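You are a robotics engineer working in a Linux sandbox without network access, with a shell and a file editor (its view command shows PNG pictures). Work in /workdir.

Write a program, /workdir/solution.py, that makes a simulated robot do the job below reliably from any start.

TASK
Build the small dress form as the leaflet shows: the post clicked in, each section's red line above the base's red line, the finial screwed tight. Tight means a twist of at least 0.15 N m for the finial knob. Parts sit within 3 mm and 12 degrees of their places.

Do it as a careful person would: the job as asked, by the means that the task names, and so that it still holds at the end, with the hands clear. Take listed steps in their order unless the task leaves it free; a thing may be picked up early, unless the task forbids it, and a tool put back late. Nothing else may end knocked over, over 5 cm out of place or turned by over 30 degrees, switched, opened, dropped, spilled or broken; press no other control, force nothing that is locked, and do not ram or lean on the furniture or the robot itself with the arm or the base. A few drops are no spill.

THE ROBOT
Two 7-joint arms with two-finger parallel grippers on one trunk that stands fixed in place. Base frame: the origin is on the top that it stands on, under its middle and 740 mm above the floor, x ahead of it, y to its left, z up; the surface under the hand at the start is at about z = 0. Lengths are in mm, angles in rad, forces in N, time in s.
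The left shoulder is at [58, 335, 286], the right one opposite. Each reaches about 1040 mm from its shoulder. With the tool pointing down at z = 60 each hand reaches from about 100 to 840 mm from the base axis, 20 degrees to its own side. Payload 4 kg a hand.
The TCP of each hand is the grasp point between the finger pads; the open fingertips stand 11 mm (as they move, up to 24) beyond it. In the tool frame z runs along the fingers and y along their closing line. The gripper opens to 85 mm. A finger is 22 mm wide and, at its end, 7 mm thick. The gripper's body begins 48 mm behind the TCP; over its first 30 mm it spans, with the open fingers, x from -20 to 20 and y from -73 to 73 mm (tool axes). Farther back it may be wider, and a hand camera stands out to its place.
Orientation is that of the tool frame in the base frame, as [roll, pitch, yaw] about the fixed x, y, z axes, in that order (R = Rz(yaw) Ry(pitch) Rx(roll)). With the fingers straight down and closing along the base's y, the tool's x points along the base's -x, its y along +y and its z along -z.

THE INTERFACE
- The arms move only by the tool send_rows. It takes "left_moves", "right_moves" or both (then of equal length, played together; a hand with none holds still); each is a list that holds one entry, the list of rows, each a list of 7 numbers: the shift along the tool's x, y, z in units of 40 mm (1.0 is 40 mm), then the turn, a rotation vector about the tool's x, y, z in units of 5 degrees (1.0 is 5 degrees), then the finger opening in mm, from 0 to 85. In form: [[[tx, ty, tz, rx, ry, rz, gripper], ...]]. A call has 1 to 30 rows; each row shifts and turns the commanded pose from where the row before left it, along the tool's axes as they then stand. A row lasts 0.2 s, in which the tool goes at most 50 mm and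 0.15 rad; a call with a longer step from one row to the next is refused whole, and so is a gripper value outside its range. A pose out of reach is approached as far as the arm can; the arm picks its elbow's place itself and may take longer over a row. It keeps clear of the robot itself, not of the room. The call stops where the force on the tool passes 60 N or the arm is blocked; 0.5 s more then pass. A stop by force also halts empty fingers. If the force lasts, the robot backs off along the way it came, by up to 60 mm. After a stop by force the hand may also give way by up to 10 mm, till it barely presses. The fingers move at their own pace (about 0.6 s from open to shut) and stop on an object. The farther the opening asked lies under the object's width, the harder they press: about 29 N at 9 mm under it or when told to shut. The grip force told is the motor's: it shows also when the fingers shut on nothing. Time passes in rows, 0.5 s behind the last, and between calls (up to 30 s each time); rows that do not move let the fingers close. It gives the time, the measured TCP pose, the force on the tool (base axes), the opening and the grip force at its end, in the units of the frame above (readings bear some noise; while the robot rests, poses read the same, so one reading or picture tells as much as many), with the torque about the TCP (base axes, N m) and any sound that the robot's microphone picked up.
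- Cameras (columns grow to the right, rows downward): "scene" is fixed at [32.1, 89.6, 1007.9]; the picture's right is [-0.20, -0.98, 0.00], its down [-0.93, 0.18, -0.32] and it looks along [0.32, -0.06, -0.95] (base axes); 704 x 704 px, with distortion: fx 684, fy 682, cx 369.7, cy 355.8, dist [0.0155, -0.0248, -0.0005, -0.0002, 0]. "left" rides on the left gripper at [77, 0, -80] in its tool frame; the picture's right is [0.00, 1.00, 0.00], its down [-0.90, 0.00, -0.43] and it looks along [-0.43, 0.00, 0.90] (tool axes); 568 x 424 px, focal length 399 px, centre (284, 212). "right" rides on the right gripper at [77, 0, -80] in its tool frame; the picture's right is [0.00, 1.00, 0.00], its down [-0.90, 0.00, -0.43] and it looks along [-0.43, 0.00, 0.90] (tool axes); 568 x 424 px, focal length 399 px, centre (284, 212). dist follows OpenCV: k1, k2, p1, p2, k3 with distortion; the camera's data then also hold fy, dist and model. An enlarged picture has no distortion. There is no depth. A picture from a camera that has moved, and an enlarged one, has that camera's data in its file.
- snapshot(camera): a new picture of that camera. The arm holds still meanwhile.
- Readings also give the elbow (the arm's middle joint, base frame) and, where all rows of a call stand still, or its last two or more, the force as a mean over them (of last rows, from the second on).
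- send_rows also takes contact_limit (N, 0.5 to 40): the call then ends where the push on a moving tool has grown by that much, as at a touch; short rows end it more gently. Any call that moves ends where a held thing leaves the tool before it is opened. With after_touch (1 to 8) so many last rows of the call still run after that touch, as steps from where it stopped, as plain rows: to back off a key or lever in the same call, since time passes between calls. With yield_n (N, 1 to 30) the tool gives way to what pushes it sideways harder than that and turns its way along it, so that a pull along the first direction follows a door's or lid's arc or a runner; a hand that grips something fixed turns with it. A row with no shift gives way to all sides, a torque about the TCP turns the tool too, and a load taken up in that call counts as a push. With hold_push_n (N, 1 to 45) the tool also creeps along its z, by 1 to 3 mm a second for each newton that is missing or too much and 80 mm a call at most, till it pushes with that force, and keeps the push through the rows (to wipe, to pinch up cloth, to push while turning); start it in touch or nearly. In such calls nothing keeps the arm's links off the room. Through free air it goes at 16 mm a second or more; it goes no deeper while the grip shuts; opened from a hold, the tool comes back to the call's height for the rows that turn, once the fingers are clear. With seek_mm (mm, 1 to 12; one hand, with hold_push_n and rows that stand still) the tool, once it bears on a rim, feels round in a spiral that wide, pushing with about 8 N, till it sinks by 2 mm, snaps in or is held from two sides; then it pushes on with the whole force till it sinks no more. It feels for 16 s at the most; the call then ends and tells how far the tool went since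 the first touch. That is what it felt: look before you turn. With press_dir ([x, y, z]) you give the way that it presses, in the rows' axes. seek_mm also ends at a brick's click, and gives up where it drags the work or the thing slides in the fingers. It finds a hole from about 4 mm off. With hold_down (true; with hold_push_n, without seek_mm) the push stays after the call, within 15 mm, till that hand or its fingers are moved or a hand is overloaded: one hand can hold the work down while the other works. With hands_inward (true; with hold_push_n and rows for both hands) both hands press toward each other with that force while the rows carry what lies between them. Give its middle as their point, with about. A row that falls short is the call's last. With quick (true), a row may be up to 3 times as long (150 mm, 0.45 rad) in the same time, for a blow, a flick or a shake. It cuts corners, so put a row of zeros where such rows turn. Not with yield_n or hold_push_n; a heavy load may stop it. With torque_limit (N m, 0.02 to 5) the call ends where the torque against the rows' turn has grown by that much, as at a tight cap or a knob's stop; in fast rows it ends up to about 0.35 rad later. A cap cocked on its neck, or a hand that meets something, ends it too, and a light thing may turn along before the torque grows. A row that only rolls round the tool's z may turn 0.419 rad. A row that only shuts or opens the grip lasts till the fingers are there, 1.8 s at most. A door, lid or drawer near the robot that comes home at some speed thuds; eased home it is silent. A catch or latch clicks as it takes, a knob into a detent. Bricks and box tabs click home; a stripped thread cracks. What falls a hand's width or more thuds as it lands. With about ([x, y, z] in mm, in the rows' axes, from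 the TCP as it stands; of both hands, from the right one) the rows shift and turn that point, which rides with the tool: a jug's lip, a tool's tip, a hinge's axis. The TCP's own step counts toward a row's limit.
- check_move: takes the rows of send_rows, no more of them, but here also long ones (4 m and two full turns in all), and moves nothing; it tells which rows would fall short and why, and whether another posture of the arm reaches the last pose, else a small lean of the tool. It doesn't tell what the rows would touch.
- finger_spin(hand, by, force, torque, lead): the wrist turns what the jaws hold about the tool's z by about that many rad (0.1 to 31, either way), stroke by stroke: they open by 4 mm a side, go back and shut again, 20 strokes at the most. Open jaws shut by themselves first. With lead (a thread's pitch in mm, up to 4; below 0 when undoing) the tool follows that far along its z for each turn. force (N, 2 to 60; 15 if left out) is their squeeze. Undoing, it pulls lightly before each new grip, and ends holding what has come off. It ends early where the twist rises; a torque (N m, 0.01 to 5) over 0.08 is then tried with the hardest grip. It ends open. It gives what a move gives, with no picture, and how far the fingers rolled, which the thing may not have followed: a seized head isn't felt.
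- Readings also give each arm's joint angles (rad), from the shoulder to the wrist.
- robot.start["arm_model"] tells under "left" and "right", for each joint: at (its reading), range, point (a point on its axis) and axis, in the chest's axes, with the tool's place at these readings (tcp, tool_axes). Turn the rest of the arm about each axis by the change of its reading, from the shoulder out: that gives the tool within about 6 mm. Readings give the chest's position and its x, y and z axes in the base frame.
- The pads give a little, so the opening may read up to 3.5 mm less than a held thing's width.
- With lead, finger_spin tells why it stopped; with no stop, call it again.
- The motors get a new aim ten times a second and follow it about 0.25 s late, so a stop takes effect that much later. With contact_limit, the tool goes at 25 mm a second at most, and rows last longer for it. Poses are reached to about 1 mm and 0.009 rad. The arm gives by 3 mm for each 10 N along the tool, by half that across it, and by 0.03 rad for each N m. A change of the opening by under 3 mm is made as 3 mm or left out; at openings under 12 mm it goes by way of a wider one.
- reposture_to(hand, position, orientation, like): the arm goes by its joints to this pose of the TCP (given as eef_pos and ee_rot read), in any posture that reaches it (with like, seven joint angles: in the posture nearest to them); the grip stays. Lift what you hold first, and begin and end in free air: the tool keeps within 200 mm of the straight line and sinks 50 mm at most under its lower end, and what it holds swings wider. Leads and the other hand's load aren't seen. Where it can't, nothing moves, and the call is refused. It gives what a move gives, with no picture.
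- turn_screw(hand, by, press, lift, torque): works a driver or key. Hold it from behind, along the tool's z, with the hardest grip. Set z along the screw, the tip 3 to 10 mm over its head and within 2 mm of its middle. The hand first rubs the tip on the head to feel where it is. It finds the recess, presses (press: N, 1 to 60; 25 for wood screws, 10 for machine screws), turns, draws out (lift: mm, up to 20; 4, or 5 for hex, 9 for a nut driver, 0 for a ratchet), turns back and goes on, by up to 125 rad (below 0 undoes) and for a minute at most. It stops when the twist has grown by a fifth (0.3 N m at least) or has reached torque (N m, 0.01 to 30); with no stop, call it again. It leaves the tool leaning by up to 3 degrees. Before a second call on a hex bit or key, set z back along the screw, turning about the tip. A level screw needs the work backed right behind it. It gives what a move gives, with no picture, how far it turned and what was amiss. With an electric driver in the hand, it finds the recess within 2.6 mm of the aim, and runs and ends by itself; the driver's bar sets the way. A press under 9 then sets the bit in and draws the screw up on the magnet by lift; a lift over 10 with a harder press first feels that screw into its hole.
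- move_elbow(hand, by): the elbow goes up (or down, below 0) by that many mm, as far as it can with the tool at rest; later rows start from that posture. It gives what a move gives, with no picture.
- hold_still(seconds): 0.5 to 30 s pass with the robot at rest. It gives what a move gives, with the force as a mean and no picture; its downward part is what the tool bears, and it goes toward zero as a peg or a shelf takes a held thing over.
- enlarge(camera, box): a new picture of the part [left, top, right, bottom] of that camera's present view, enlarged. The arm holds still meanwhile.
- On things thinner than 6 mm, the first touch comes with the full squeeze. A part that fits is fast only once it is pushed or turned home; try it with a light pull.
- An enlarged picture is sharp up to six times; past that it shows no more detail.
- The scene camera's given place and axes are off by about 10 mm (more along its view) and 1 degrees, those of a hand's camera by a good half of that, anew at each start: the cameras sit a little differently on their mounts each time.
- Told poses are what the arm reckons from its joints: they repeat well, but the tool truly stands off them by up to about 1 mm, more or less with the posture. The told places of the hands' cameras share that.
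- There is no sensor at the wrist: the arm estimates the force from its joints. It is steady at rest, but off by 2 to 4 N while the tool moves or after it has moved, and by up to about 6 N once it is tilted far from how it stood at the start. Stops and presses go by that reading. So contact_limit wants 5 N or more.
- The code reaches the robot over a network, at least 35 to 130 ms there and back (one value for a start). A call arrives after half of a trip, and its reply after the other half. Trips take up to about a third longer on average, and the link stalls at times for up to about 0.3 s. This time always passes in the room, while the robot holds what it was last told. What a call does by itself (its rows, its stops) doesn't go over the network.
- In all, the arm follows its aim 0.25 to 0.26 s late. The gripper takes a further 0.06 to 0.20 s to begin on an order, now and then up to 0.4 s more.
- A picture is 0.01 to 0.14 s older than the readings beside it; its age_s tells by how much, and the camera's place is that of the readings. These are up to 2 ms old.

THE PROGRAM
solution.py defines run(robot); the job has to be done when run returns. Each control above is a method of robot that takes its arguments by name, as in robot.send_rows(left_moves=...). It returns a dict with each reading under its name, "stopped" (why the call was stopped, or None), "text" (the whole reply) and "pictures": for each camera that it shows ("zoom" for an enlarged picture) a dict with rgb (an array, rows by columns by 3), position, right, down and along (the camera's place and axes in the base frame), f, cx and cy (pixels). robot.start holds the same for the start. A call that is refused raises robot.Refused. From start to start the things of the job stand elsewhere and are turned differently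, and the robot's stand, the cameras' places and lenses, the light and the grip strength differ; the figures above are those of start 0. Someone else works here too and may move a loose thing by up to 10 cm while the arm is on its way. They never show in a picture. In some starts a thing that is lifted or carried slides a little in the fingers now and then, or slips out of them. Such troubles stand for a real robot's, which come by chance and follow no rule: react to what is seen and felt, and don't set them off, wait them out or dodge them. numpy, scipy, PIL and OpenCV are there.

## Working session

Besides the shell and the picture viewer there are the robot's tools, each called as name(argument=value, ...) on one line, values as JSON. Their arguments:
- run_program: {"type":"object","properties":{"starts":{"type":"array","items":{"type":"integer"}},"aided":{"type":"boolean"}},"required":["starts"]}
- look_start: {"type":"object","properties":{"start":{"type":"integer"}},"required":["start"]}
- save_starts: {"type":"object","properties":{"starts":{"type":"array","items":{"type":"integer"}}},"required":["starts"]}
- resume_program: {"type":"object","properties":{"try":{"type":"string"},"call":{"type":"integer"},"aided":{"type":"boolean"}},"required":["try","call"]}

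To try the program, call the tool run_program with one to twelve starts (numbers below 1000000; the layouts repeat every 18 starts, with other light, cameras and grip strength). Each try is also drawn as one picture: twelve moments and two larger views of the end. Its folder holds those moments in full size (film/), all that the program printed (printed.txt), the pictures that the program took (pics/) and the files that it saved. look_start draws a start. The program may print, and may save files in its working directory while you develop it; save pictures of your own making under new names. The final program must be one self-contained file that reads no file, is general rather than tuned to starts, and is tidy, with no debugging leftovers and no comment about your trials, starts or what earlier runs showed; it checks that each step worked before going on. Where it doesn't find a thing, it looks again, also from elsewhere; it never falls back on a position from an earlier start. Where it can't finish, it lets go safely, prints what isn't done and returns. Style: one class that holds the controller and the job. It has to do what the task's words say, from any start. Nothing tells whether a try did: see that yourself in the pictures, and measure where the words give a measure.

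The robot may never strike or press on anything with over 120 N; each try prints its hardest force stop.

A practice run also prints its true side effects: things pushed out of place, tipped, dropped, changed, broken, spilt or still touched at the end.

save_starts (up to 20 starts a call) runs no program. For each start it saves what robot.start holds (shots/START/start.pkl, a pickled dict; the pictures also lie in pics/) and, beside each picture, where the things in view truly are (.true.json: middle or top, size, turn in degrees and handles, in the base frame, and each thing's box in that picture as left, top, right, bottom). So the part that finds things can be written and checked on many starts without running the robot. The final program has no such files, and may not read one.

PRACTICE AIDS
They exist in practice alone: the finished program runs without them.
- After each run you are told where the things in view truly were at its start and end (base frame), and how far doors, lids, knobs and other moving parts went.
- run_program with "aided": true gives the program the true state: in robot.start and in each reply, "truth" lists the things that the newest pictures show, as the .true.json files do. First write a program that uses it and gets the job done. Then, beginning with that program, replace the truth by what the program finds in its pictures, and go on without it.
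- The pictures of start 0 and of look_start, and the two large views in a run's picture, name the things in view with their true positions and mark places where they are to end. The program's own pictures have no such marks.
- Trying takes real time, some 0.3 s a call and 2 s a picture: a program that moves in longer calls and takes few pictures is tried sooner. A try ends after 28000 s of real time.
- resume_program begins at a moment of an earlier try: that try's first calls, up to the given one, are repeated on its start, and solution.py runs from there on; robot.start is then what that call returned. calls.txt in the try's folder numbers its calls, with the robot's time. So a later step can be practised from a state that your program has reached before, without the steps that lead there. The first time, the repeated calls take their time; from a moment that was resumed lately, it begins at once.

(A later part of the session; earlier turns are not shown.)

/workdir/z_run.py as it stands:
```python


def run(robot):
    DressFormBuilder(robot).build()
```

```bash
cd /workdir && ls && diff bak59/a_geo.py a_geo.py; cat p3.py; cat mk.sh; cat fin.sh; cat f60.py
```

```text
a.sh
a_geo.py
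au.py
b_vis.py
bak30
bak33
bak37
bak38
bak44
bak49
bak50
bak51
bak59
c_arm.py
c_arm_v1.py
core.py
d_job.py
d_job_old.py
d_look.py
dbg.py
e1.py
e10.py
e11.py
e12.py
e2.py
e3.py
e4.py
e5.py
e6.py
e7.py
e8.py
e9.py
e_job.py
e_job_v1.py
ed1.py
ed10.py
ed2.py
ed3.py
ed4.py
ed5.py
ed6.py
ed7.py
ed8.py
ed9.py
f1.py
f10.py
f11.py
f12.py
f13.py
f14.py
f15.py
f16.py
f17.py
f18.py
f19.py
f2.py
f20.py
f21.py
f22.py
f23.py
f24.py
f25.py
f26.py
f27.py
f28.py
f29.py
f3.py
f30.py
f31.py
f32.py
f33.py
f34.py
f35.py
f4.py
f5.py
f6.py
f60.py
f7.py
f8.py
f9.py
fin.sh
g1.py
g2.py
g3.py
g4.py
g5.py
g6.py
g7.py
ksim.py
lib0.py
lint.py
mk.sh
off.py
off.sh
p1.py
p2.py
p3.py
pics
rs.sh
runs
s.sh
secposes.pkl
shapefit.py
shots
solution.py
start0
sub.py
t1.py
t2.py
t3.py
t4.py
t5.pkl
t5.py
t6.py
t7.py
t8.py
tile.py
tw.py
v
vis.py
z_run.py
300c300,301
<         return [(leaning(0, 0, UP * 21), 7, 0), (leaning(0, 180, UP * 21), 15, 1)] + [
---
>         by_the_foot = [(leaning(0, lean, UP * 2), 17, 6) for lean in (-155, -135, -110, 110, 135, 155, 180)]
>         return [(leaning(0, 0, UP * 21), 7, 0), (leaning(0, 180, UP * 21), 15, 1), *by_the_foot] + [
def run(robot):
    r,b=boot(robot,62,'055_start62/state_disc.pkl')
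    b.aim={h:b.reading(h) for h in HANDS}; n=len(b.room)
    far=b.room[(b.room[:,2]>500)&(b.room[:,1]>0),0].max(); lf=b.room[(b.room[:,2]<280)&(b.room[:,1]>-590)&(b.room[:,0]<far-5)]
    b.room=np.vstack([lf,walls(far,-600)]); n=len(b.room)
    b.note(robot.start); say('added',len(b.room)-n); VERB[0]=0
    p=carry(b.seat('disc'),UP*30)
    for i in range(3):
        b.park('right'); say('parked',b.aim['right'][:3,3],b.state['right_elbow'])
        b.watch('right',p,40); say('watched',b.aim['right'][:3,3],b.state['right_elbow'])
    say(AUD['min'],r.n); flush()
cat a_geo.py b_vis.py c_arm.py d_look.py e_job.py tw.py "$@" > solution.py
python3 - <<'P'
import re
t=''.join(open(f).read() for f in 'a_geo.py b_vis.py c_arm.py d_look.py e_job.py z_run.py'.split())
open('solution.py','w').write(re.sub(r'\n{4,}','\n\n\n',t))
P
python3 lint.py solution.py
import sys
class R:
    Refused=Exception
    start=pickle.load(open('/workdir/shots/3/start.pkl','rb'))
def stand(r0,r1):
    return ball_points(np.vstack([np.linspace((-19, 0, 110, 40), (-190, 0, 950, 40), 40),np.linspace((-150, 0, 870, 75), (-90, 0, 850, 75), 5),np.linspace((-40, 0, 105, 25), (50, 0, 105, 25), 5),np.linspace((0, 0, 0, 55), (0, 0, 60, 50), 3),*(np.linspace((60, y, 0, r0), (60, y, 290, r1), 20) for y in (-330, 330))]))
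b=DressFormBuilder(Spy(R)); vars(b).update(pickle.load(open('/workdir/runs/059_start129/state.pkl','rb')))
for h in HANDS:
    g=leaning(0,0,(250,470*SIDE[h],430)); q,f=b.solve(h,SEEDS,np.repeat(g[None],len(SEEDS),0),25,True)
    b.state={**b.state,h+'_joint angles':q[f][0].tolist()}; b.aim[h]=g
print(pd('finial',b.poses['finial']))
for r0,r1 in ((55,50),(48,50),(46,46)):
    STAND=stand(r0,r1)
    for spare in (18,9):
        ch=grips('finial',spare)
        ok=[(h,desc(ch[i].pose),round(float(c),1)) for h in HANDS for i,c in enumerate(b.rate_grips(h,'finial',ch,b.poses['finial']@SYMMETRY['finial'],60,True)[0].min((1,2))) if np.isfinite(c)]
        print(r0,spare,ok)
for r0,r1 in ((55,50),(48,50)):
    STAND=stand(r0,r1)
    for spare in (18,9):
        t0=time.process_time(); leg=b.plan('finial',grips('finial',spare),[])
        print(r0,spare,leg and (leg[0],desc(grips('finial',spare)[leg[1]].pose),pd('finial',leg[2])),round(time.process_time()-t0,1))
```

```bash
cd /workdir && wc -l a_geo.py b_vis.py c_arm.py d_look.py e_job.py z_run.py && cat a_geo.py
```

```text
  343 a_geo.py
  322 b_vis.py
  327 c_arm.py
  188 d_look.py
  538 e_job.py
    4 z_run.py
 1722 total
"""Builds the small dress form: the post, four sections, the neck disc and the finial.

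The parts are found by fitting models of their shapes to the hand cameras' pictures. One hand carries a part, by way of
the table where it needs a new grip, while the other hand's camera lines it up with the post. Poses are 4 x 4 matrices
in the base frame, in mm; a part's own frame stands on its foot, with z up the post and the red line toward -y.
"""
import contextlib
import functools
import itertools
import re
from types import SimpleNamespace

import cv2
import numpy as np
from numpy.linalg import inv, norm
from scipy import ndimage
from scipy.optimize import least_squares
from scipy.sparse.csgraph import dijkstra
from scipy.spatial import cKDTree
from scipy.spatial.transform import Rotation

HANDS = ("left", "right")
SIDE = {"left": 1, "right": -1}
OTHER = {"left": "right", "right": "left"}
UP = np.array([0.0, 0.0, 1.0])
# A hand's camera in its tool frame.
LENS = np.array([[0.0, -0.90275, -0.43018, 76.9],
                 [1.0, 0.0, 0.0, 0.0],
                 [0.0, -0.43018, 0.90275, -80.6],
                 [0.0, 0.0, 0.0, 1.0]])
# Kinds of edge, and materials.
ANY, DARK, RED = range(3)
TABLE, WOOD, LINEN, CORK, WALNUT, BRASS, SCARLET, BLACK, STEEL, PAPER, BLUE, UNSEEN = range(12)
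# Each material's redness, blueness and brightness against the table's (as logarithms), then their spreads.
PALETTE = np.array([(0.000, 0.00, 0.00, 0.020, 0.030, 0.40), (0.172, -0.21, 0.20, 0.018, 0.040, 0.30),
                    (0.160, -0.10, 0.00, 0.016, 0.035, 0.45), (0.250, -0.20, 0.12, 0.020, 0.028, 0.25),
                    (0.340, -0.14, -0.50, 0.045, 0.075, 0.28), (0.000, -0.80, -0.15, 0.150, 0.220, 0.45),
                    (0.950, 0.00, -0.50, 0.250, 0.090, 0.35), (0.185, 0.06, -0.75, 0.030, 0.045, 0.25),
                    (0.187, 0.02, 0.15, 0.020, 0.040, 0.28), (0.177, 0.05, 0.72, 0.020, 0.035, 0.18),
                    (0.127, 0.24, -0.10, 0.025, 0.050, 0.50)])
SPOKES = 72


class Unfinished(Exception):
    """The job cannot go on."""


class Mishap(Exception):
    """A step went wrong and has to be tried anew."""


# Geometry

def unit(vector):
    return vector / np.maximum(norm(vector, axis=-1, keepdims=True), 1e-9)


def turn(vector):
    return Rotation.from_rotvec(vector).as_matrix()


def frame(rotation=np.eye(3), at=(0, 0, 0)):
    pose = np.eye(4)
    pose[:3, :3], pose[:3, 3] = rotation, at
    return pose


def spun(degrees, axis=UP):
    return frame(turn(np.radians(degrees) * np.asarray(axis)))


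def lift(height):
    return frame(at=UP * height)


def twist(vector):
    return frame(turn(vector[3:]), vector[:3])


def untwist(pose):
    return np.concatenate([pose[:3, 3], Rotation.from_matrix(pose[:3, :3]).as_rotvec()])


def carry(poses, points):
    return np.asarray(points, float) @ np.swapaxes(poses[..., :3, :3], -1, -2) + (
        poses[..., None, :3, 3] if poses.ndim > 2 else poses[:3, 3])


def leaning(yaw, lean=0.0, at=(0, 0, 0)):
    """Tool pose with the camera toward `yaw`; a positive lean raises the camera over the fingers."""
    return frame(at=at) @ spun(yaw) @ spun(180, (1, 0, 0)) @ spun(lean, (0, 1, 0))


def leverage(tools, points, axes):
    """How each joint shifts the tool (in units of 400 mm) and turns it."""
    return np.concatenate([np.cross(axes, tools[:, None, :3, 3] - points) / 400, axes], 2)


def unwound(q):
    """Of the two sets of shoulder angles that give each posture, the one that is not wound round the back."""
    both = (np.array([q, q * [1, -1, 1, 1, 1, 1, 1] + [np.pi, 0, np.pi, 0, 0, 0, 0]]) + np.pi) % (2 * np.pi) - np.pi
    faults = 2 * (np.abs(both[..., 0] - both[..., 2]) > np.pi) + (both[..., 1] < -0.2)
    return both[faults.argmin(0), np.arange(len(q))]


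def tip_reach(width):
    return np.interp(width, [0, 14, 30, 50, 70, 85], [24, 24, 23.3, 21, 16.5, 11])


# Models of the parts, the hand and the robot's stand

def path(points, kind):
    """Marks along a line on a surface; seen from outside, the dark or red side is on its left."""
    marks = []
    for start, end in zip(points, points[1:]):
        count = int(np.clip(norm(end - start) / 2, 1, 5) + norm(end - start) / 6)
        places = start + np.outer((np.arange(count) + 0.5) / count, end - start)
        marks.append(np.column_stack([places, np.tile([*unit(end - start), kind], (count, 1))]))
    return np.vstack(marks)


def slot(a, b, z):
    return path(np.array([(a, b, z), (-a, b, z), (-a, -b, z), (a, -b, z), (a, b, z)])[::1 if z else -1], DARK)


def bore(radius, z):
    angles = np.linspace(0, 2 * np.pi, 25)[::1 if z else -1]
    return path(np.column_stack([radius * np.cos(angles), radius * np.sin(angles), 0 * angles + z]), DARK)


def wedge(spread, *stations):
    """Both borders of the red line, which runs along -y through the stations (radius, z)."""
    left, right = (np.array([(side * r * spread, -r, z) for r, z in stations]) for side in (-1, 1))
    return np.vstack([path(left, RED), path(right[::-1], RED)])


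def girth(profile, angles):
    """Radii of rows (z, half length, half depth behind, half depth in front, squareness, bulge of the breast)."""
    _, a, back, front, power, bulge = profile.T[..., None]
    radii = (np.abs(np.cos(angles) / a) ** power
             + np.abs(np.sin(angles) / np.where(angles > np.pi, front, back)) ** power) ** (-1 / power)
    radii += bulge * np.exp(-((np.abs(angles - 1.5 * np.pi) - 0.55) / 0.35) ** 2)
    return radii, np.dstack([radii * np.cos(angles), radii * np.sin(angles), radii * 0 + profile[:, :1]])


def thinned(points, pitch):
    return np.unique(np.round(points / pitch), axis=0, return_index=True)[1]


def loft(profile, paint, rings=(), marks=()):
    """A body from rows as in `girth`, or (z, radius) where it is round; `paint` gives the material at x, y, z."""
    profile = np.array([(*row, 0)[:6] if len(row) > 2 else (row[0], *[row[1]] * 3, 2, 0) for row in profile], float)
    radii, loops = girth(profile, np.linspace(0, 2 * np.pi, SPOKES + 1))
    levels = profile[:, 0] + 1e-6 * np.arange(len(profile))

    def around(loop):
        return np.vstack([loop[1:], loop[1]]) - np.vstack([loop[-2], loop[:-1]])

    points, normals, marks = [], [], list(marks)
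    hull = [loops[0] * [1e-3, 1e-3, 1], *loops, loops[-1] * [1e-3, 1e-3, 1]]
    for low, high in zip(hull, hull[1:]):
        for share in np.linspace(0, 1, 2 + int(norm(high[0] - low[0]) / 3)):
            points.append(low + share * (high - low))
            normals.append(unit(np.cross(around(points[-1]), high - low)))
    for level, kind, way in rings:
        marks.append(path(np.apply_along_axis(lambda line: np.interp(level, levels, line), 0, loops)[::way], kind))
    keep = thinned(np.vstack(points), min(4, radii.max() / 6))
    skin, outward, marks = np.vstack(points)[keep], np.vstack(normals)[keep], np.vstack(marks)
    marks = np.hstack([marks, outward[cKDTree(skin).query(marks[:, :3])[1]]])
    middle = UP * skin[:, 2].mean()
    return SimpleNamespace(points=np.array(points), normals=np.array(normals), marks=marks, levels=levels, radii=radii,
                           height=profile[-1, 0], middle=middle, span=norm(skin - middle, axis=1).max(), skin=skin,
                           outward=outward, paint=paint(*skin.T) + np.zeros(len(skin), int))


def section(tape, tape_width, *rows):
    """A foam section: linen sides with seams, tape and the red line, and cork ends round a slot."""
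    profile = np.array([(*row, 0)[:6] for row in rows])
    top, (_, a, back, front, power, _) = profile[-1, 0], profile.T[..., None]

    def meridian(degrees):
        x, y = (np.sign(v) * abs(v) ** (2 / power) for v in (np.cos(np.radians(degrees)), np.sin(np.radians(degrees))))
        return girth(profile, np.arctan2(y * np.where(y < 0, front, back), x * a) % (2 * np.pi))[1][:, 0]

    def paint(x, y, z):
        areas = [(abs(x) < 7.5) & (abs(y) < 4.5), abs(x) < -0.15 * y, z % top < 0.01]
        return np.select(areas, [BLACK, SCARLET, CORK], LINEN)

    bands = [(266.4, 273.6, RED), (0, 3.8, DARK), (176.2, 180, DARK)]
    bands += [(seam - 1.8, seam + 1.8, DARK) for seam in (60, 120, 240, 300)]
    marks = [path(line, kind) for low, high, kind in bands for line in (meridian(high), meridian(low)[::-1])]
    x, y, _ = meridian(273.6)[-1]
    marks += [slot(7.5, 4.5, top), slot(7.5, 4.5, 0), wedge(-x / y, (4.5, top), (-y, top))]
    rings = [(top, ANY, 1), (0, ANY, 1), (tape - tape_width / 2, DARK, 2), (tape + tape_width / 2, DARK, -2)]
    return loft(profile, paint, rings, marks)


BAR = (6.8, 3.85, 3.85, 12)
SHAPES = {
    "base": loft([(1.2, 73.8), (10, 75), (12.7, 73.4), (28, 22)],
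                 lambda x, y, z: np.where(abs(x) < -0.07 * y, SCARLET, BLACK),
                 (), [slot(7.15, 4.15, 28), wedge(0.0695, (4.15, 28), (22, 28), (73.4, 12.7))]),
    "post": loft([(0, *BAR), (34, *BAR), (34, 8.1), (40.2, 14), (43.8, 14), (43.8, *BAR), (223.2, *BAR),
                  (223.2, 2.9), (243, 2.9), (244, 2.1)], lambda x, y, z: np.where(abs(z - 39) < 5, BRASS, STEEL),
                 [(z, ANY, 1) for z in (0, 43.7, 223.1)]),
    "hip": section(17.6, 2.0, (0, 42.5, 26.9, 24.8, 2.36), (7.5, 43.7, 28.3, 25.7, 2.36), (15, 44.1, 29, 26, 2.36),
                   (22.5, 43.9, 28.9, 26, 2.36), (30, 42.8, 28, 25.8, 2.36), (37.5, 41, 26.3, 25.2, 2.36),
                   (45, 38.3, 24.4, 24.4, 2.36)),
    "waist": section(23.0, 2.0, (0, 38.4, 24.5, 24.6, 2.36), (7.5, 36.2, 22.8, 24, 2.36), (15, 33.3, 21.2, 23, 2.36),
                     (22.5, 31.6, 20.3, 22.5, 2.36), (30, 31.7, 20.4, 22.7, 2.36), (37.5, 32.6, 20.9, 23.3, 2.36),
                     (45, 33.4, 21.5, 24.2, 2.36)),
    "bust": section(22.6, 1.9, (0, 33.5, 21.6, 24.3, 2.38), (7, 35.3, 22.5, 26, 2.38, 0.3),
                    (14, 36.7, 23.1, 27.7, 2.38, 1.2), (21, 37.9, 23.5, 29, 2.38, 2.4), (28, 38.8, 24, 28.8, 2.38, 2),
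                    (35, 39.2, 24.3, 27, 2.38, 0.6), (42, 39.4, 24.5, 25.2, 2.38)),
    "shoulder": section(38.8, 1.0, (0, 39.6, 24.6, 25.4, 2.38), (6, 42.9, 24, 23.9, 2.34), (12, 46, 22.1, 21, 2.31),
                        (18, 45.4, 19.6, 17.6, 2.26), (24, 35.1, 17.3, 15.5, 2.21), (30, 20.4, 15.6, 14.1, 2.17),
                        (35, 15.4, 14.4, 12.7, 2.13), (40, 14.2, 13.2, 12.6, 2.09), (48, 13.3, 12.9, 12.4, 2.04)),
    "disc": loft([(0, 15), (1, 16), (9, 16), (10, 15)], lambda x, y, z: WALNUT, (), [bore(3.5, 10), bore(3.5, 0)]),
    "finial": loft([(0, 10.9), (3.1, 10.9), (4.9, 8.95), (12.2, 8.95), (15.3, 13.35), (26.8, 13.1), (34, 3.9)],
                   lambda x, y, z: np.where(z < 12.3, BRASS, WALNUT), [(0, ANY, 1), (12.2, ANY, 1)], [bore(2.6, 0)]),
    "finger": loft([(-60, 10, 16, 2, 8), (-12, 10, 10, 2, 8), (0, 10, 4, 2, 8)], lambda x, y, z: BLACK, [(0, ANY, 1)]),
}
SECTIONS = ("hip", "waist", "bust", "shoulder")
ORDER = ("post", *SECTIONS, "disc", "finial")
KINDS = (("base",), ("post",), SECTIONS, ("disc", "finial"))
ROUND = np.array([spun(angle) for angle in range(0, 360, 15)])
SYMMETRY = {"post": ROUND[::12], "disc": ROUND, "finial": ROUND, **{name: ROUND[:1] for name in SECTIONS}}


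@functools.cache
def hand_balls(width):
    """The hand as balls (x, y, z, radius with margin) in the tool frame; the pads come first."""
    half, tip = width / 2, tip_reach(width)
    balls = [(x, side * (half + 4), tip - z, 4) for side in (-1, 1) for x in (-7.5, 0, 7.5) for z in range(4, 38, 8)]
    for side, x, share in itertools.product((-1, 1), (-10, 10), np.linspace(0, 1, 4)):
        for ys, zs, radius in (((half + 20, 62), (tip - 46, -75), 13), ((half + 12, 8), (tip - 40, -60), 12)):
            balls.append((x, side * np.interp(share, (0, 1), ys), np.interp(share, (0, 1), zs), radius))
    balls += [(0, y, -85, 27) for y in (-18, 18)] + [(0, 0, z, 42) for z in (-115, -150)]
    balls += [(-47, y, z, 17) for y in (-9, 9) for z in (-96, -114)] + [(85, 0, -105, 28), (58, 0, -128, 24)]
    balls += [(62, y, -156, 30) for y in (-32, 0, 32)] + [(0, 0, z, 56) for z in range(-190, -320, -30)]
    return np.array(balls, float)


def part_balls(name):
    skin = SHAPES[name].skin
    return np.pad(skin[thinned(skin, 14.0)], ((0, 0), (0, 1)), constant_values=4.0)


def ball_points(balls):
    index = np.arange(60) + 0.5
    z = index / 30 - 1
    spread = np.column_stack([np.sqrt(1 - z * z) * np.cos(2.4 * index), np.sqrt(1 - z * z) * np.sin(2.4 * index), z])
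    return (balls[:, None, :3] + balls[:, None, 3:] * spread).reshape(-1, 3)


def sheet_points(corner, along, across, pitch):
    lines = [np.linspace(0, 1, int(norm(side) / pitch) + 1)[:, None] * side for side in (along, across)]
    return (corner + lines[0][:, None] + lines[1]).reshape(-1, 3)


def walls(ahead, aside):
    """The wall beyond the table and the one to its right, as far as an arm can get."""
    return np.vstack([sheet_points((ahead, -900, 0), (0, 2200, 0), (0, 0, 1400), 25),
                      sheet_points((-900, aside, 0), (ahead + 900, 0, 0), (0, 0, 1400), 25)])


# The robot's mast with a wide margin, its head and foot, and the arms' columns.
STAND = ball_points(np.vstack([np.linspace((-19, 0, 110, 40), (-190, 0, 950, 40), 40),
                               np.linspace((-150, 0, 870, 75), (-90, 0, 850, 75), 5),
                               np.linspace((-40, 0, 105, 25), (50, 0, 105, 25), 5),
                               np.linspace((0, 0, 0, 55), (0, 0, 60, 50), 3),
                               *(np.linspace((60, y, 0, 55), (60, y, 290, 50), 10) for y in (-330, 330))]))
# Postures from which to start solving for an arm's joints.
SEEDS = np.array([(0.5 + swivel, 0.5, swivel, 1.8, roll, pitch, 0)
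                  for swivel in (-1.2, 0, 1.2) for roll in (-1, 1) for pitch in (-1, 1)])
# The map of the table: its corner, the size of a cell and the number of cells.
GRID = np.array([-100.0, -900.0])
CELL = 2.0
GRID_SHAPE = (500, 900)
# Heights: a parts board, the floor and rim of the base's socket, the post's collar and its stud.
BOARD = 9.0
SOCKET_FLOOR = 10.0
SOCKET_RIM = 28.0
COLLAR = 43.8
STUD = 20.8
# How far a hand stands off a grip, a part hovers over the form, and the jaws ease off foam.
BACK_OFF = 70.0
HOVER = 20.0
EASE = 0.5


def grip_ways(name):
    """Ways to hold a part, each as the tool's pose at the place of contact, how far back the TCP stands, and a cost."""
    if name == "post":
        leans = (-75, -65, -55, -45, -35, 55, 65, 75, 85)
        return [(leaning(yaw, lean, UP * z), depth,
                 0.6 * (lean > 0) + 0.5 * (z > 100) + abs(abs(lean) - 45) / 40 + depth / 3 - 4)
                for yaw in (0, 90) for z in (80, 160) for lean in leans for depth in (13, 22)]
    if name == "finial":
        by_the_foot = [(leaning(0, lean, UP * 2), 17, 6) for lean in (-155, -135, -110, 110, 135, 155, 180)]
        return [(leaning(0, 0, UP * 21), 7, 0), (leaning(0, 180, UP * 21), 15, 1), *by_the_foot] + [
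            (leaning(0, lean, UP * 21) @ frame(at=(-offset * np.sin(np.radians(2 * lean)), 0, 0)), depth,
             abs(abs(lean) % 90 - 45) / 30 + 3 - offset)
            for lean in (-135, -125, -65, -55, -45, -35, 35, 45, 55, 65, 90, 115, 135)
            for offset, depth in ((3, 15.3), (0, 18.5))]
    if name == "disc":
        return ([(leaning(0, 0, UP * 5), 21, 0)] + [(leaning(0, lean, UP * 5), 18, 3) for lean in (-55, 55)]
                + [(leaning(0, lean, UP * 8.5) @ frame(at=(6.5 * np.sign(lean), 0, 0)), 18.6, abs(lean) / 30)
                   for lean in (-50, -35, -20, 20, 35, 50)])
    height = SHAPES[name].height
    flip = lift(height) @ spun(180, (0, 1, 0))
    ways = [(spun(yaw) @ leaning(0, lean, (-np.sign(lean) * offset, 0, 29)), 0, abs(lean) / 100 + offset / 15)
            for yaw in (0, 180) for lean in (0, -20, 20, -30, -38, -45, 45, 52, 60, 70)
            for offset in (0, 8, 16) if lean or not offset]
    ways += [(leaning(yaw, lean, UP * 29), 8, 1.5) for yaw in (0, 180) for lean in (0, -25, 25)]
    flipped = [(flip @ spun(yaw) @ leaning(0, lean, (-np.sign(lean) * offset, 0, 29)), depth, 1) for yaw in (0, 180)
               for lean, offset, depth in ((0, 0, 0), (0, 0, 8), (-30, 8, 6), (30, 8, 6), (-45, 8, 0), (45, 8, 0))]
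    flank = UP * 16 * (name != "shoulder")
    by_the_ends = [(lift(height / 2) @ spun(roll, (1, 0, 0)) @ leaning(yaw, lean, flank), 18, 1)
                   for roll in (-90, 90) for yaw in (0, 180) for lean in (-25, 0, 25)]
    if name == "shoulder":
        return (flipped + by_the_ends + [(leaning(yaw, 0, UP * 42), 18, 0) for yaw in range(0, 360, 30)]
                + [(leaning(yaw, lean, UP * 44), 20, 2) for yaw in (90, 270) for lean in (-75, -60, -45, 45, 60, 75)])
    lengthwise = [(side @ leaning(yaw, lean, UP * (height - 6)), 13 if name == "hip" else 8, 3)
                  for side in (np.eye(4), flip) for yaw in (90, 270) for lean in (-20, 0, 20)]
    return ways + flipped + lengthwise + by_the_ends


@functools.cache
def grips(name, spare):
    """The ways in which the hand fits round a part, centred on what lies between its pads, opened by `spare` more."""
    shape, found = SHAPES[name], []
    tree = cKDTree(shape.skin)
    for contact, depth, cost in grip_ways(name):
        x, y, z = carry(inv(contact @ lift(-depth)), shape.points.reshape(-1, 3)).T
        width = 50
        for _ in range(2):
            between = y[(np.abs(x) < 11) & (z > -16) & (z < min(21.5, tip_reach(width) + 1))]
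            width = np.ptp(between)
        pose, balls = contact @ frame(at=(0, between.min() + width / 2, -depth)), hand_balls(round(width))[30:]
        if width < 81.5 and (tree.query(carry(pose, balls[:, :3]))[0] > balls[:, 3] - 2).all():
            found.append(SimpleNamespace(pose=pose, width=width, gape=min(85, width + spare), cost=cost))
    return found
```

```bash
cd /workdir && cat e_job.py z_run.py
```

```text
    def close_up(self, hand, name, pose):
        shape = SHAPES[name]
        return self.picture(hand, carry(pose, shape.middle), 1.15 * shape.span + 8)

    def stereo(self, hand, point, radius):
        """Two pictures of a place, from either side of where the hand stands."""
        start, shots = self.aim[hand], []
        for side in (-20, 20):
            self.glide(hand, start @ frame(at=(0, side, 0)), 14)
            shots.append(self.picture(hand, point, radius))
        return shots

    def watch(self, hand, point, radius):
        """Two pictures of a place, from directions far apart that neither the other arm nor its fingers block."""
        ways = np.array(list(itertools.product(range(0, 360, 20), (-40, -25), (320, 430), (0, 90, 180, 270))))
        goals = np.array([self.view(point, *way[:3]) @ LENS @ spun(way[3]) @ inv(LENS) for way in ways])
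        eyes = (goals @ LENS)[:, :3, 3]
        gaps = cKDTree(self.arm_points(OTHER[hand])).query(np.linspace(point, eyes, 25)[5:])[0].min(0)
        bearings, sights, first, shots = unit(eyes[:, :2] - point[:2]), unit(eyes - point), None, []
        blind = np.maximum(45 - gaps, 0) / 5 + ways[:, 2] / 100
        if self.held:
            blind += 20 * np.maximum(np.abs(sights @ self.aim[self.held.hand][:3, 1]) - 0.55, 0)
        alike = 12 * (bearings @ bearings.T) ** 4 + np.interp(sights @ sights.T, (0.8, 0.97, 0.98), (0, 30, 1000))
        for _ in range(2):
            cost, q = self.rate_poses(hand, goals)
            cost += blind[:, None]
            pairing = alike[first] if shots else (alike + cost.min(1)).min(1)
            first = self.travel(hand, goals, cost + pairing[:, None], q)
            if first is None:
                raise Mishap("there is no view of it")
            shots.append(self.look(hand, point, radius))
        return shots

    def measure(self, name, pose, shots, doubt, covers=()):
        """Fits a part's pose to pictures, starting `doubt` mm or so from it."""
        swing = min(15, 70 * doubt / SHAPES[name].span)
        reaches = [reach for reach in (12, 8, 5, 3, 2, 1.5, 1, 1) if reach <= 2 * doubt]
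        return fit(name, pose, shots, (doubt, doubt, doubt, swing, swing, 1.5 * doubt), reaches, covers)

    # Planning

    def seat(self, name):
        """Where a part sits in the finished form."""
        stack = sum(SHAPES[part].height for part in ORDER[1:ORDER.index(name)])
        return self.poses["base"] @ lift(SOCKET_FLOOR + COLLAR * (name != "post") + stack)

    def entry(self, name):
        """How far over its seat a part is clear of what it goes into or onto."""
        return (SOCKET_RIM if name == "post" else SOCKET_FLOOR + SHAPES["post"].height) - self.seat(name)[2, 3]

    def rate_grips(self, hand, name, choice, places, rise, taking, caution=0):
        """Costs and postures for each grip at each place, to take the part up there or to put it down."""
        routes = np.array([[[lift(rise) @ tool, lift(rise / 2) @ tool, tool, tool @ lift(-BACK_OFF)]
                            for tool in places @ grip.pose] for grip in choice])
        return self.rate(hand, self.obstacles(hand, name), routes[:, :, ::-1] if taking else routes,
                         [(grip.width, grip.gape) for grip in choice], caution)

    def crossing(self, hand, tools):
        """What it costs that the wrist stands on the other arm's side, from where that arm has to watch."""
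        return 8 * np.maximum(SIDE[hand] * tools[:, 1, 2] - 0.2, 0)

    def free_places(self, name, near):
        """For some free spots, the nearest first: the poses in which a part may be let go there, and which fit."""
        shape, tree = SHAPES[name], self.obstacles("left", name)
        size = int(2 * (shape.radii.max() + 10) / CELL)
        flat = ndimage.maximum_filter(self.floor, size) == ndimage.minimum_filter(self.floor, size)
        cells = np.argwhere((flat & (self.sightings.sum(0) > 0))[::8, ::8]) * 8
        spots = np.column_stack([cells * CELL + GRID, self.floor[tuple(cells.T)]])
        spots = spots[(np.abs(spots[:, :2] - (340, 0)) < (180, 450)).all(1)]
        spots = spots[tree.query(spots + 20 * UP)[0] > np.clip(shape.span + 25, 50, 80)]
        chosen = []
        for spot in spots[np.argsort(norm(spots - near, axis=1))]:
            if len(chosen) < 10 and all(norm(spot - other[:3, 3]) > 100 for other in chosen):
                chosen.append(frame(at=spot))
        places = np.reshape(chosen, (-1, 1, 4, 4)) @ layings(name)[0]
        return places, self.hand_gap(tree, lift(6) @ places, part_balls(name)) > 10

    def plan(self, name, choice, shunned):
        """The next leg for a part, if any: hand, grip, and where to set it down for a new grip (None: onto the form).

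        It weighs all chains of grips and resting places, and rates a grip at a spot once the best chain uses it.
        """
        pose, (lying, states, risks, tilted) = self.poses[name], layings(name)
        holds, (places, fits) = list(itertools.product(HANDS, range(len(choice)))), self.free_places(name, pose[:3, 3])
        effort = np.array([2 + choice[i].cost + 2 * shunned.count((hand, i)) for hand, i in holds])
        take, put = (np.hstack([self.rate_grips(hand, name, choice, place @ SYMMETRY[name], *manner)[0].min((1, 2))
                                for hand in HANDS])
                     for place, *manner in ((pose, 60, True), (self.seat(name), self.entry(name) + HOVER, False, 3)))
        put[[choice[i].pose[2, 2] > (-0.99 if name == "finial" else 0) for _, i in holds]] = np.inf
        put += [self.crossing(hand, self.seat(name) @ SYMMETRY[name] @ choice[i].pose).min() for hand, i in holds]
        low = np.array([[(carry(lying @ grip.pose, balls[:, :3])[..., 2] - balls[:, 3]).min(1) < 1
                         for balls in (hand_balls(round(grip.width)), hand_balls(round(grip.gape)))]
                        for grip in choice]).any(1)
        table = np.where(np.tile(low, (2, 1))[:, None] | ~fits | self.begun(name, pose), np.inf, 0)
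        unrated = np.ones((*table.shape[:2], 1))
        firsts, detours = np.unique(states, return_index=True)[1], norm((places - pose)[..., :3, 3], axis=2) / 400
        for attempt in range(400):
            laying = table + unrated * (0.6 + attempt / 50)
            lifting, finish = np.where(tilted, np.inf, laying), put + effort
            for _ in range(3):
                by_state = np.minimum.reduceat((lifting + finish[:, None, None]).min(0), firsts, axis=1)
                onward = by_state[:, states] + risks + detours
                finish = np.minimum(put, (laying + onward).min((1, 2), initial=np.inf)) + effort
            first = hold = np.argmin(take + finish)
            if np.isinf(take[first] + finish[first]):
                break
            stops, links = [], []
            while finish[hold] < put[hold] + effort[hold]:
                spot, k = np.unravel_index(np.argmin(laying[hold] + onward), onward.shape)
                links.append((hold, spot))
                hold = np.argmin(lifting[:, spot, states == states[k]].min(1) + finish)
                links.append((hold, spot))
                stops.append(places[spot, k])
            links = [link for link in links if unrated[link]]
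            if not links:
                return *holds[first], stops[0] if stops else None
            for hold, spot in links:
                (hand, i), some = holds[hold], np.isfinite(table[hold, spot])
                if unrated[hold, spot]:
                    (cost,), _ = self.rate_grips(hand, name, [choice[i]], places[spot, some], 60, False, 3)
                    table[hold, spot, some] = cost.min(1)
                unrated[hold, spot] = 0
        return None

    # Handling

    def nudge(self, hand, goal, stride, limit):
        """Glides on through a passing rise of force, but not against a lasting one; tells whether it got there."""
        if self.glide(hand, goal, stride, contact_limit=limit):
            return True
        self.glide(hand, frame(at=3 * unit(self.aim[hand][:3, 3] - goal[:3, 3])) @ self.aim[hand], 3)
        return self.glide(hand, goal, stride, contact_limit=limit)

    def approach(self, hand, name, grip, pose):
        """Puts the open fingers round a part, looking at it again on the way in; tells its pose."""
        shape, covers = SHAPES[name], self.covers(name) if self.begun(name, pose) else []
        shots = self.stereo(hand, carry(pose, shape.middle), 1.15 * shape.span + 12)
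        for back, doubt in ((30, 4), (0, 2), (0, 1.5)):
            pose, score = self.measure(name, pose, shots, doubt, covers)
            if score < 0.3 or norm(carry(pose, shape.middle) - carry(self.poses[name], shape.middle)) > 12:
                raise Mishap("it is no longer where it was")
            if back and not self.glide(hand, pose @ grip.pose @ lift(-BACK_OFF), 14):
                raise Mishap("it is out of reach")
            goal = pose @ grip.pose @ lift(-back)
            if not self.nudge(hand, goal, 5, 10):
                if back or norm((self.aim[hand] - goal)[:3, 3]) > 5:
                    raise Mishap("something is in the fingers' way")
                self.glide(hand, self.aim[hand] @ lift(-3), 3)
                return lift(2) @ pose
            if doubt > 1.5:
                shots.append(self.close_up(hand, name, pose))
                if self.measure(name, pose, shots[-1:], 2, covers)[1] < 0.25:
                    raise Mishap("it is no longer where it was")
        return pose

    def take(self, hand, name, grip, target, rise):
        """Goes to a part, in a posture from which the way to the target is short, and closes the fingers on it."""
        poses = self.poses[name] @ SYMMETRY[name]
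        (cost,), (q,) = self.rate_grips(hand, name, [grip], poses, 60, True)
        strain, later = self.rate_grips(hand, name, [grip], target @ SYMMETRY[name], rise, False)
        cost += (strain.ravel() + 0.5 * np.abs(q[:, :, None] - later.reshape(-1, 7)).sum(3)).min(2)
        self.busy = hand
        self.jaws(hand, grip.gape)
        way = self.travel(hand, poses @ grip.pose @ lift(-BACK_OFF), cost, q)
        if way is None:
            raise Mishap("the way to it is barred")
        pose = self.approach(hand, name, grip, poses[way])
        width = self.jaws(hand, 0)
        if name == "post" and abs(width + grip.width - 2 * sum(BAR[:2])) < 3:
            pose = pose @ spun(90)
        elif not -4 < grip.width - width < min(9, grip.width / 3):
            raise Mishap("the fingers did not close on it")
        if name in SECTIONS:
            self.jaws(hand, width - EASE)
        self.held = SimpleNamespace(hand=hand, name=name, grip=grip, width=width, origin=pose,
                                    pose=inv(self.aim[hand]) @ pose)
        del self.poses[name]

    def carried(self):
        return self.aim[self.held.hand] @ self.held.pose

    def hold_in(self, shots):
        """Measures how the held part sits between the pads, where it may have slid or swung."""
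        held, tool = self.held, self.aim[self.held.hand]
        tips = [spun(angle) @ frame(at=(0, held.width / 2 + 3, tip_reach(held.width))) for angle in (0, 180)]

        def slid(x, z, angle):
            start = frame(at=(x, 0, z)) @ spun(angle, (0, 1, 0)) @ held.pose
            return self.measure(held.name, tool @ start, shots, 4, [("finger", inv(start) @ tip) for tip in tips])

        pose, score = slid(0, 0, 0)
        if score < 0.7:
            fits = [slid(x, z, angle) for x, z in ((0, 0), (-8, 0), (8, 0), (0, 8), (0, -8)) for angle in (-12, 0, 12)]
            pose, score = max([(pose, score + 0.03), *fits], key=lambda result: result[1])
        if score < 0.22:
            raise Mishap("it does not sit in the fingers as it should")
        held.pose = inv(tool) @ pose

    def check_hold(self):
        """Looks at the held part with the same hand's camera, which tells the larger slides if enough of it shows."""
        shots = [self.close_up(self.held.hand, self.held.name, self.carried())]
        if 0 < self.measure(self.held.name, self.carried(), shots, 2)[1] < 0.4:
            self.hold_in(shots)

    def hoist(self, least=0):
        """Raises the held part by at least so much, and off the form if it is on it."""
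        held = self.held
        rise = max(least, self.at_form(held.name, self.carried(), 25) * (self.entry(held.name) + HOVER - self.height()))
        self.glide(held.hand, lift(rise) @ self.aim[held.hand], 10)

    def bring(self, places, rise, costs=0.0):
        """Carries the held part to `rise` over the easiest of the places, and tells which that is."""
        held = self.held
        grip = SimpleNamespace(pose=inv(held.pose), width=held.grip.width, gape=held.grip.gape)
        for spare, caution in ((1.5, 0), (8, -2)):
            raised = lift(spare) @ places
            (cost,), (q,) = self.rate_grips(held.hand, held.name, [grip], raised, rise - spare, False, caution)
            way = self.travel(held.hand, lift(rise) @ places @ grip.pose, cost + np.reshape(costs, (-1, 1)), q)
            if way is not None:
                return places[way]
        raise Mishap("the way on is barred")

    def in_reach(self, place, rise):
        """Whether the arm, in the posture it has, can lower the held part from `rise` onto a place and stay clear.

        With a joint at its end, the arm would swing its elbow of its own accord.
        """
        hand = self.held.hand
        (low, high), tree, q = self.links[hand]["range"].T, self.obstacles(hand), self.joints(hand)[None]
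        for height in np.linspace(rise, 2, 5):
            q, fits = self.solve(hand, q, (lift(height) @ place @ inv(self.held.pose))[None], 8)
            if not fits[0] or np.minimum(q - low, high - q).min() < 0.015 or self.arm_gap(hand, tree, q)[0] < -5:
                return False
        return True

    def steer(self, pose, stride, limit):
        """Moves the held part straight to a pose; tells whether it got there without touching."""
        return self.nudge(self.held.hand, pose @ inv(self.held.pose), stride, limit)

    def release(self, pose):
        """Lets go of the held part, which is taken to be in this pose."""
        held = self.held
        self.poses[held.name], self.held = pose, None
        self.withdraw(held.hand, held.grip.gape)

    def withdraw(self, hand, gape):
        """Opens the fingers and takes them off what is near: straight back, or also upward where that is clearer."""
        self.jaws(hand, gape)
        ways = np.array([(BACK_OFF, 0), (BACK_OFF, 30), (50, 0), (50, 50), (30, 90), (0, 180)])
        ends = np.array([lift(up) @ self.aim[hand] @ lift(-back) for back, up in ways])
        gaps = self.hand_gap(self.obstacles(hand), np.linspace(self.aim[hand], ends, 12), hand_balls(round(gape)))
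        best = np.argmax(np.minimum(gaps[-1], 10) + 2 * np.minimum(gaps.min(0), 0) - np.arange(len(ways)))
        if gaps[0, best] < 60 and gaps[-1, best] > min(gaps[0, best], 0):
            self.glide(hand, ends[best], 12)

    def set_down(self, place):
        """Lowers the held part onto a place on the table or a board, and lets go."""
        if self.steer(lift(5) @ place, 5, 8):
            self.steer(lift(-5) @ place, 0.8, 5)
        self.release(place)

    def put_back(self):
        """Sets the held part down on a free spot, upright if it can be, or else where it came from."""
        held = self.held
        self.park(OTHER[held.hand])
        self.hoist()
        with contextlib.suppress(Mishap):
            self.check_hold()
        places, fits = (values[:5] for values in self.free_places(held.name, self.carried()[:3, 3]))
        places = np.vstack([[held.origin], places[fits]])
        back = np.inf if self.begun(held.name, held.origin) else 0
        costs = np.hstack([back, (2 * fits + layings(held.name)[2])[fits]])
        steep = (places @ inv(held.pose))[:, 2, 2] < -0.1
        self.set_down(self.bring(places[steep], 60, costs[steep]))

    def shove(self, name):
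        """Pushes a part that lies where no hand can grip it toward open ground, with the shut fingers."""
        pose, tree = self.poses[name], self.obstacles("left", name)
        skin, routes, costs = carry(pose, SHAPES[name].skin), [], []
        middle, low = skin.mean(0), skin[:, 2].min()
        for heading in ROUND[::2, :3, 0]:
            push, behind = frame(at=70 * heading), middle + heading * (((skin - middle) @ heading).min() - 20)
            ends = [frame(at=distance * heading + 6 * UP) @ pose for distance in (20, 50)]
            room = np.minimum(self.hand_gap(tree, np.array(ends), part_balls(name)), 80).sum()
            cost = norm(ends[1][:2, 3] - (340, 0)) / 40 - room / 10 + 3 * self.chance.random()
            for height, yaw, lean in itertools.product((4, 9, 18), range(0, 360, 45), (0, 30)):
                if height < np.ptp(skin[:, 2]):
                    tool = leaning(yaw, lean, (*behind[:2], low + height)) @ lift(-tip_reach(0))
                    routes.append([tool @ lift(-BACK_OFF), tool, push @ tool, push @ tool @ lift(-BACK_OFF)])
                    costs.append(cost + height / 10)
        routes = np.array(routes)
        costs = np.where(self.hand_gap(cKDTree(skin), routes[:, 1], hand_balls(0)) > 1, costs, np.inf)
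        rated = {hand: self.rate(hand, self.obstacles(hand, name), routes[None], [[0]]) for hand in HANDS}
        self.busy = hand = min(HANDS, key=lambda hand: (rated[hand][0][0] + costs[:, None]).min())
        self.jaws(hand, 0)
        way = self.travel(hand, routes[:, 0], rated[hand][0][0] + costs[:, None], rated[hand][1][0])
        if way is not None:
            if self.nudge(hand, routes[way, 1], 5, 8):
                self.nudge(hand, routes[way, 2], 4, 8)
            self.glide(hand, self.aim[hand] @ lift(-BACK_OFF), 12)

    # The steps of the leaflet

    def height(self):
        """How far the held part is over its seat."""
        return (self.carried() - self.seat(self.held.name))[2, 3]

    def lower(self, height, stride, limit):
        """Moves the held part straight down to a height over its seat; tells whether it is there."""
        if self.height() > height:
            self.steer(lift(height - self.height()) @ self.carried(), stride, limit)
        return self.height() < height + 1

    def press(self, force, **options):
        """Pushes the held part straight down."""
        hand = self.held.hand
        self.rest(hand, 3, hold_push_n=force, press_dir=(-self.aim[hand][2, :3]).tolist(), **options)
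        self.aim[hand] = frame(self.aim[hand][:3, :3], self.state[hand + "_eef_pos"])

    def seek(self, force):
        """Feels round for the way in; tells whether the part is still in line, as a small one may swing in the grip."""
        self.press(force, seek_mm=3)
        if self.held.name in KINDS[-1]:
            self.check_hold()
        return self.begun(self.held.name, self.carried())

    def watch_foot(self, hand, name, pose):
        shape = SHAPES[name]
        return self.watch(hand, carry(pose, UP * min(shape.height / 4, 15)), min(2.4 * shape.span, 75))

    def follow_form(self, anchor, shots):
        """Corrects the form's place by pictures of its base or its post; tells whether it stands about where it did."""
        pose = self.poses[anchor]
        slack = (4, 4, 1, 0.05, 0.05, 0.3)
        found, score = fit(anchor, pose, shots, slack, (8, 5, 3, 2, 1.5, 1, 1), self.covers(anchor))
        if score > 0.35:
            self.place("base", found @ inv(pose) @ self.poses["base"])
        return score > 0.35

    def hover(self):
        """Carries the held part to over the form, turned in the way that suits the arm best."""
        held = self.held
        seats = self.seat(held.name) @ SYMMETRY[held.name]
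        seat = self.bring(seats, self.entry(held.name) + HOVER, self.crossing(held.hand, seats @ inv(held.pose)))
        held.turned = inv(seats[0]) @ seat

    def line_up(self):
        """Brings the held part to just over its entry, by what the free hand's camera shows of it and of the form."""
        held = self.held
        anchor, entry = "base" if held.name == "post" else "post", self.entry(held.name)
        for _ in range(5):
            shots = self.watch_foot(OTHER[held.hand], held.name, lift(-10) @ self.carried())
            if not self.follow_form(anchor, shots):
                raise Mishap(f"the {anchor} is no longer where it was")
            self.hold_in(shots)
            seat, rise = self.seat(held.name) @ held.turned, entry + HOVER
            near = shift(held.name, self.carried(), lift(rise) @ seat) < 7
            self.park(OTHER[held.hand])
            if self.in_reach(seat, rise):
                self.steer(lift(rise) @ seat, 5, 10)
            if not self.in_reach(seat, rise):
                self.hover()
            elif near:
                return self.lower(entry + 3, 3, 8)
        raise Mishap("it cannot be lined up")

    def click_post(self):
        """Feels the held post into the base and pushes until it clicks; tells whether it did."""
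        self.clicked = False
        if not self.lower(6, 1.5, 7):
            self.seek(15)
        for force in (30, 42):
            if self.height() < 10 and not self.clicked:
                self.press(force)
        return self.clicked

    def thread(self):
        """Lowers the held part over the post until it rests on its seat; tells whether it did."""
        hand, engaged = self.held.hand, max(2, self.entry(self.held.name) - STUD - 4)
        for _ in range(4):
            if self.lower(engaged, 1.5, 6) and self.lower(5, 4, 12):
                self.glide(hand, lift(-3 - self.height()) @ self.aim[hand], 1, contact_limit=7)
                return True
            if not self.seek(8):
                break
        return False

    def spin(self, hand, by, torque):
        reply = self.note(self.robot.finger_spin(hand=hand, by=by, force=15, lead=1.0, torque=torque))
        return "rose to the torque" in reply["text"]

    def screw(self):
        """Sets the held finial on the stud and turns it until it is tight; tells whether it found the stud."""
        held = self.held
        self.lower(2, 0.7, 5)
        if self.height() > 8.5 and not (self.seek(8) and self.height() < 8.5):
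            return False
        self.held = None
        self.tight = any(self.spin(held.hand, 25, 0.21) for _ in range(5))
        self.spin(held.hand, 3, 0.3)
        return True

    def mount(self):
        """Puts the held part on the form and lets go of it."""
        held = self.held
        step = {"post": self.click_post, "finial": self.screw}.get(held.name, self.thread)
        if not (self.begun(held.name, held.origin) and step()):
            self.hoist(60)
            self.check_hold()
            self.hover()
            for _ in range(3):
                self.line_up()
                if step():
                    break
                self.hoist()
            else:
                raise Mishap("it does not go into its place")
        self.held = held
        self.release(self.seat(held.name))

    def at_form(self, name, pose, distance):
        return norm((pose - self.seat(name))[:2, 3]) < distance

    def begun(self, name, pose):
        """Whether a part in this pose is on the form, however loosely."""
        return self.at_form(name, pose, 8) and pose[2, 2] > 0.9 and (pose - self.seat(name))[2, 3] > -5

    def done(self, name):
        off = inv(self.seat(name)) @ self.poses[name]
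        return (self.begun(name, self.poses[name]) and off[2, 3] < 3 and (name not in SECTIONS or off[0, 0] > 0.985)
                and {"post": self.clicked, "finial": self.tight}.get(name, True))

    def locate(self, name):
        """Looks for a part that was last at the form, on its seat or caught on the stud; tells whether it is there."""
        self.park(self.busy)
        self.last_seen = self.poses.pop(name, self.last_seen)
        for height in (0, self.entry(name) - STUD)[:self.at_form(name, self.last_seen, 200) * (1 + (name in SECTIONS))]:
            self.poses[name] = start = lift(height) @ self.seat(name)
            shots = self.watch_foot(OTHER[self.busy], name, start)
            for guess in (start, lift(5) @ start, *(start @ spun(angle) for angle in (-20, 20) if height)):
                pose, score = self.measure(name, guess, shots, 4, self.covers(name))
                if (score > (0.33 if name in SECTIONS else 0.48) and self.begun(name, pose)
                        and (name == "post" or score > 0.6 or coloured(name, pose, shots))):
                    self.poses[name] = pose
                    return True
            del self.poses[name]
        return False

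    def recover(self, name):
        """Empties the hand, gets it clear, and finds the base and the part anew."""
        if self.held:
            self.put_back()
        else:
            self.withdraw(self.busy, self.opening[self.busy] or 45)
        self.park(OTHER[self.busy])
        middle = carry(self.poses["base"], 20 * UP)
        if not (self.follow_form("base", self.watch(self.busy, middle, 90)) or self.search(["base"], middle)):
            raise Mishap("the base is nowhere to be seen")
        if not (self.locate(name) or self.search([name], self.last_seen[:3, 3])):
            raise Mishap("it is nowhere to be seen")

    def advance(self, name, shunned):
        """Takes a part one leg on: onto the form, or to a place on the table where it gets a new grip."""
        for hand in HANDS:
            self.park(hand)
        for spare in (24 if name in SECTIONS else 18, 9):
            leg = self.plan(name, grips(name, spare), shunned)
            if leg:
                break
        else:
            if not self.begun(name, self.poses[name]):
                self.shove(name)
            raise Mishap("no hand can grip it where it lies")
        hand, choice, place = leg
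        shunned.append((hand, choice))
        if place is None:
            self.take(hand, name, grips(name, spare)[choice], self.seat(name), self.entry(name) + HOVER)
            self.mount()
            if not self.locate(name):
                raise Mishap("it is not seen on the form")
            return
        self.take(hand, name, grips(name, spare)[choice], place, 60)
        self.hoist(60)
        self.check_hold()
        place = self.bring(place @ SYMMETRY[name], 60)
        self.check_hold()
        if not self.in_reach(place, 60):
            place = self.bring(place @ SYMMETRY[name], 60)
        self.set_down(place)
        shunned.pop()
        if place[2, 2] < 0.99 and not self.search([name], place[:3, 3]):
            raise Mishap("it is nowhere to be seen")

    def install(self, name):
        """Works at a part until it is seen to be in its place."""
        self.current, shunned, mishaps, astray = name, [], [], name not in self.poses
        for _ in range(40):
            try:
                if astray:
                    self.recover(name)
                else:
                    self.advance(name, shunned)
                astray = False
            except (Mishap, self.robot.Refused) as mishap:
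                mishaps.append(str(mishap))
                if mishaps.count(mishaps[-1]) > 7:
                    raise Unfinished(f"{name}: {mishap}") from None
                print(f"{name}: {mishap}; trying again")
                astray = True
            if not astray and self.done(name):
                self.poses[name] = self.seat(name)
                self.built.append(name)
                return
        raise Unfinished(f"the {name} would not go on")

    def let_go(self):
        """Frees the hand that holds a part: on a free spot, or else on whatever lies right under it."""
        with contextlib.suppress(Mishap, self.robot.Refused):
            self.put_back()
        if self.held:
            with contextlib.suppress(Mishap):
                self.steer(lift(-self.carried()[2, 3] - 50) @ self.carried(), 4, 6)
                self.release(self.carried())

    def build(self):
        """Does the job, or as much of it as can be done, and leaves the hands empty and clear."""
        try:
            self.get_bearings()
            for name in ORDER:
                self.install(name)
            print("The dress form is built.")
        except Exception as error:
            print(f"Stopped ({error}). Not in place: {', '.join(self.loose())}.")
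            if self.held:
                self.let_go()
        for hand in HANDS:
            self.park(hand)


def run(robot):
    DressFormBuilder(robot).build()
```

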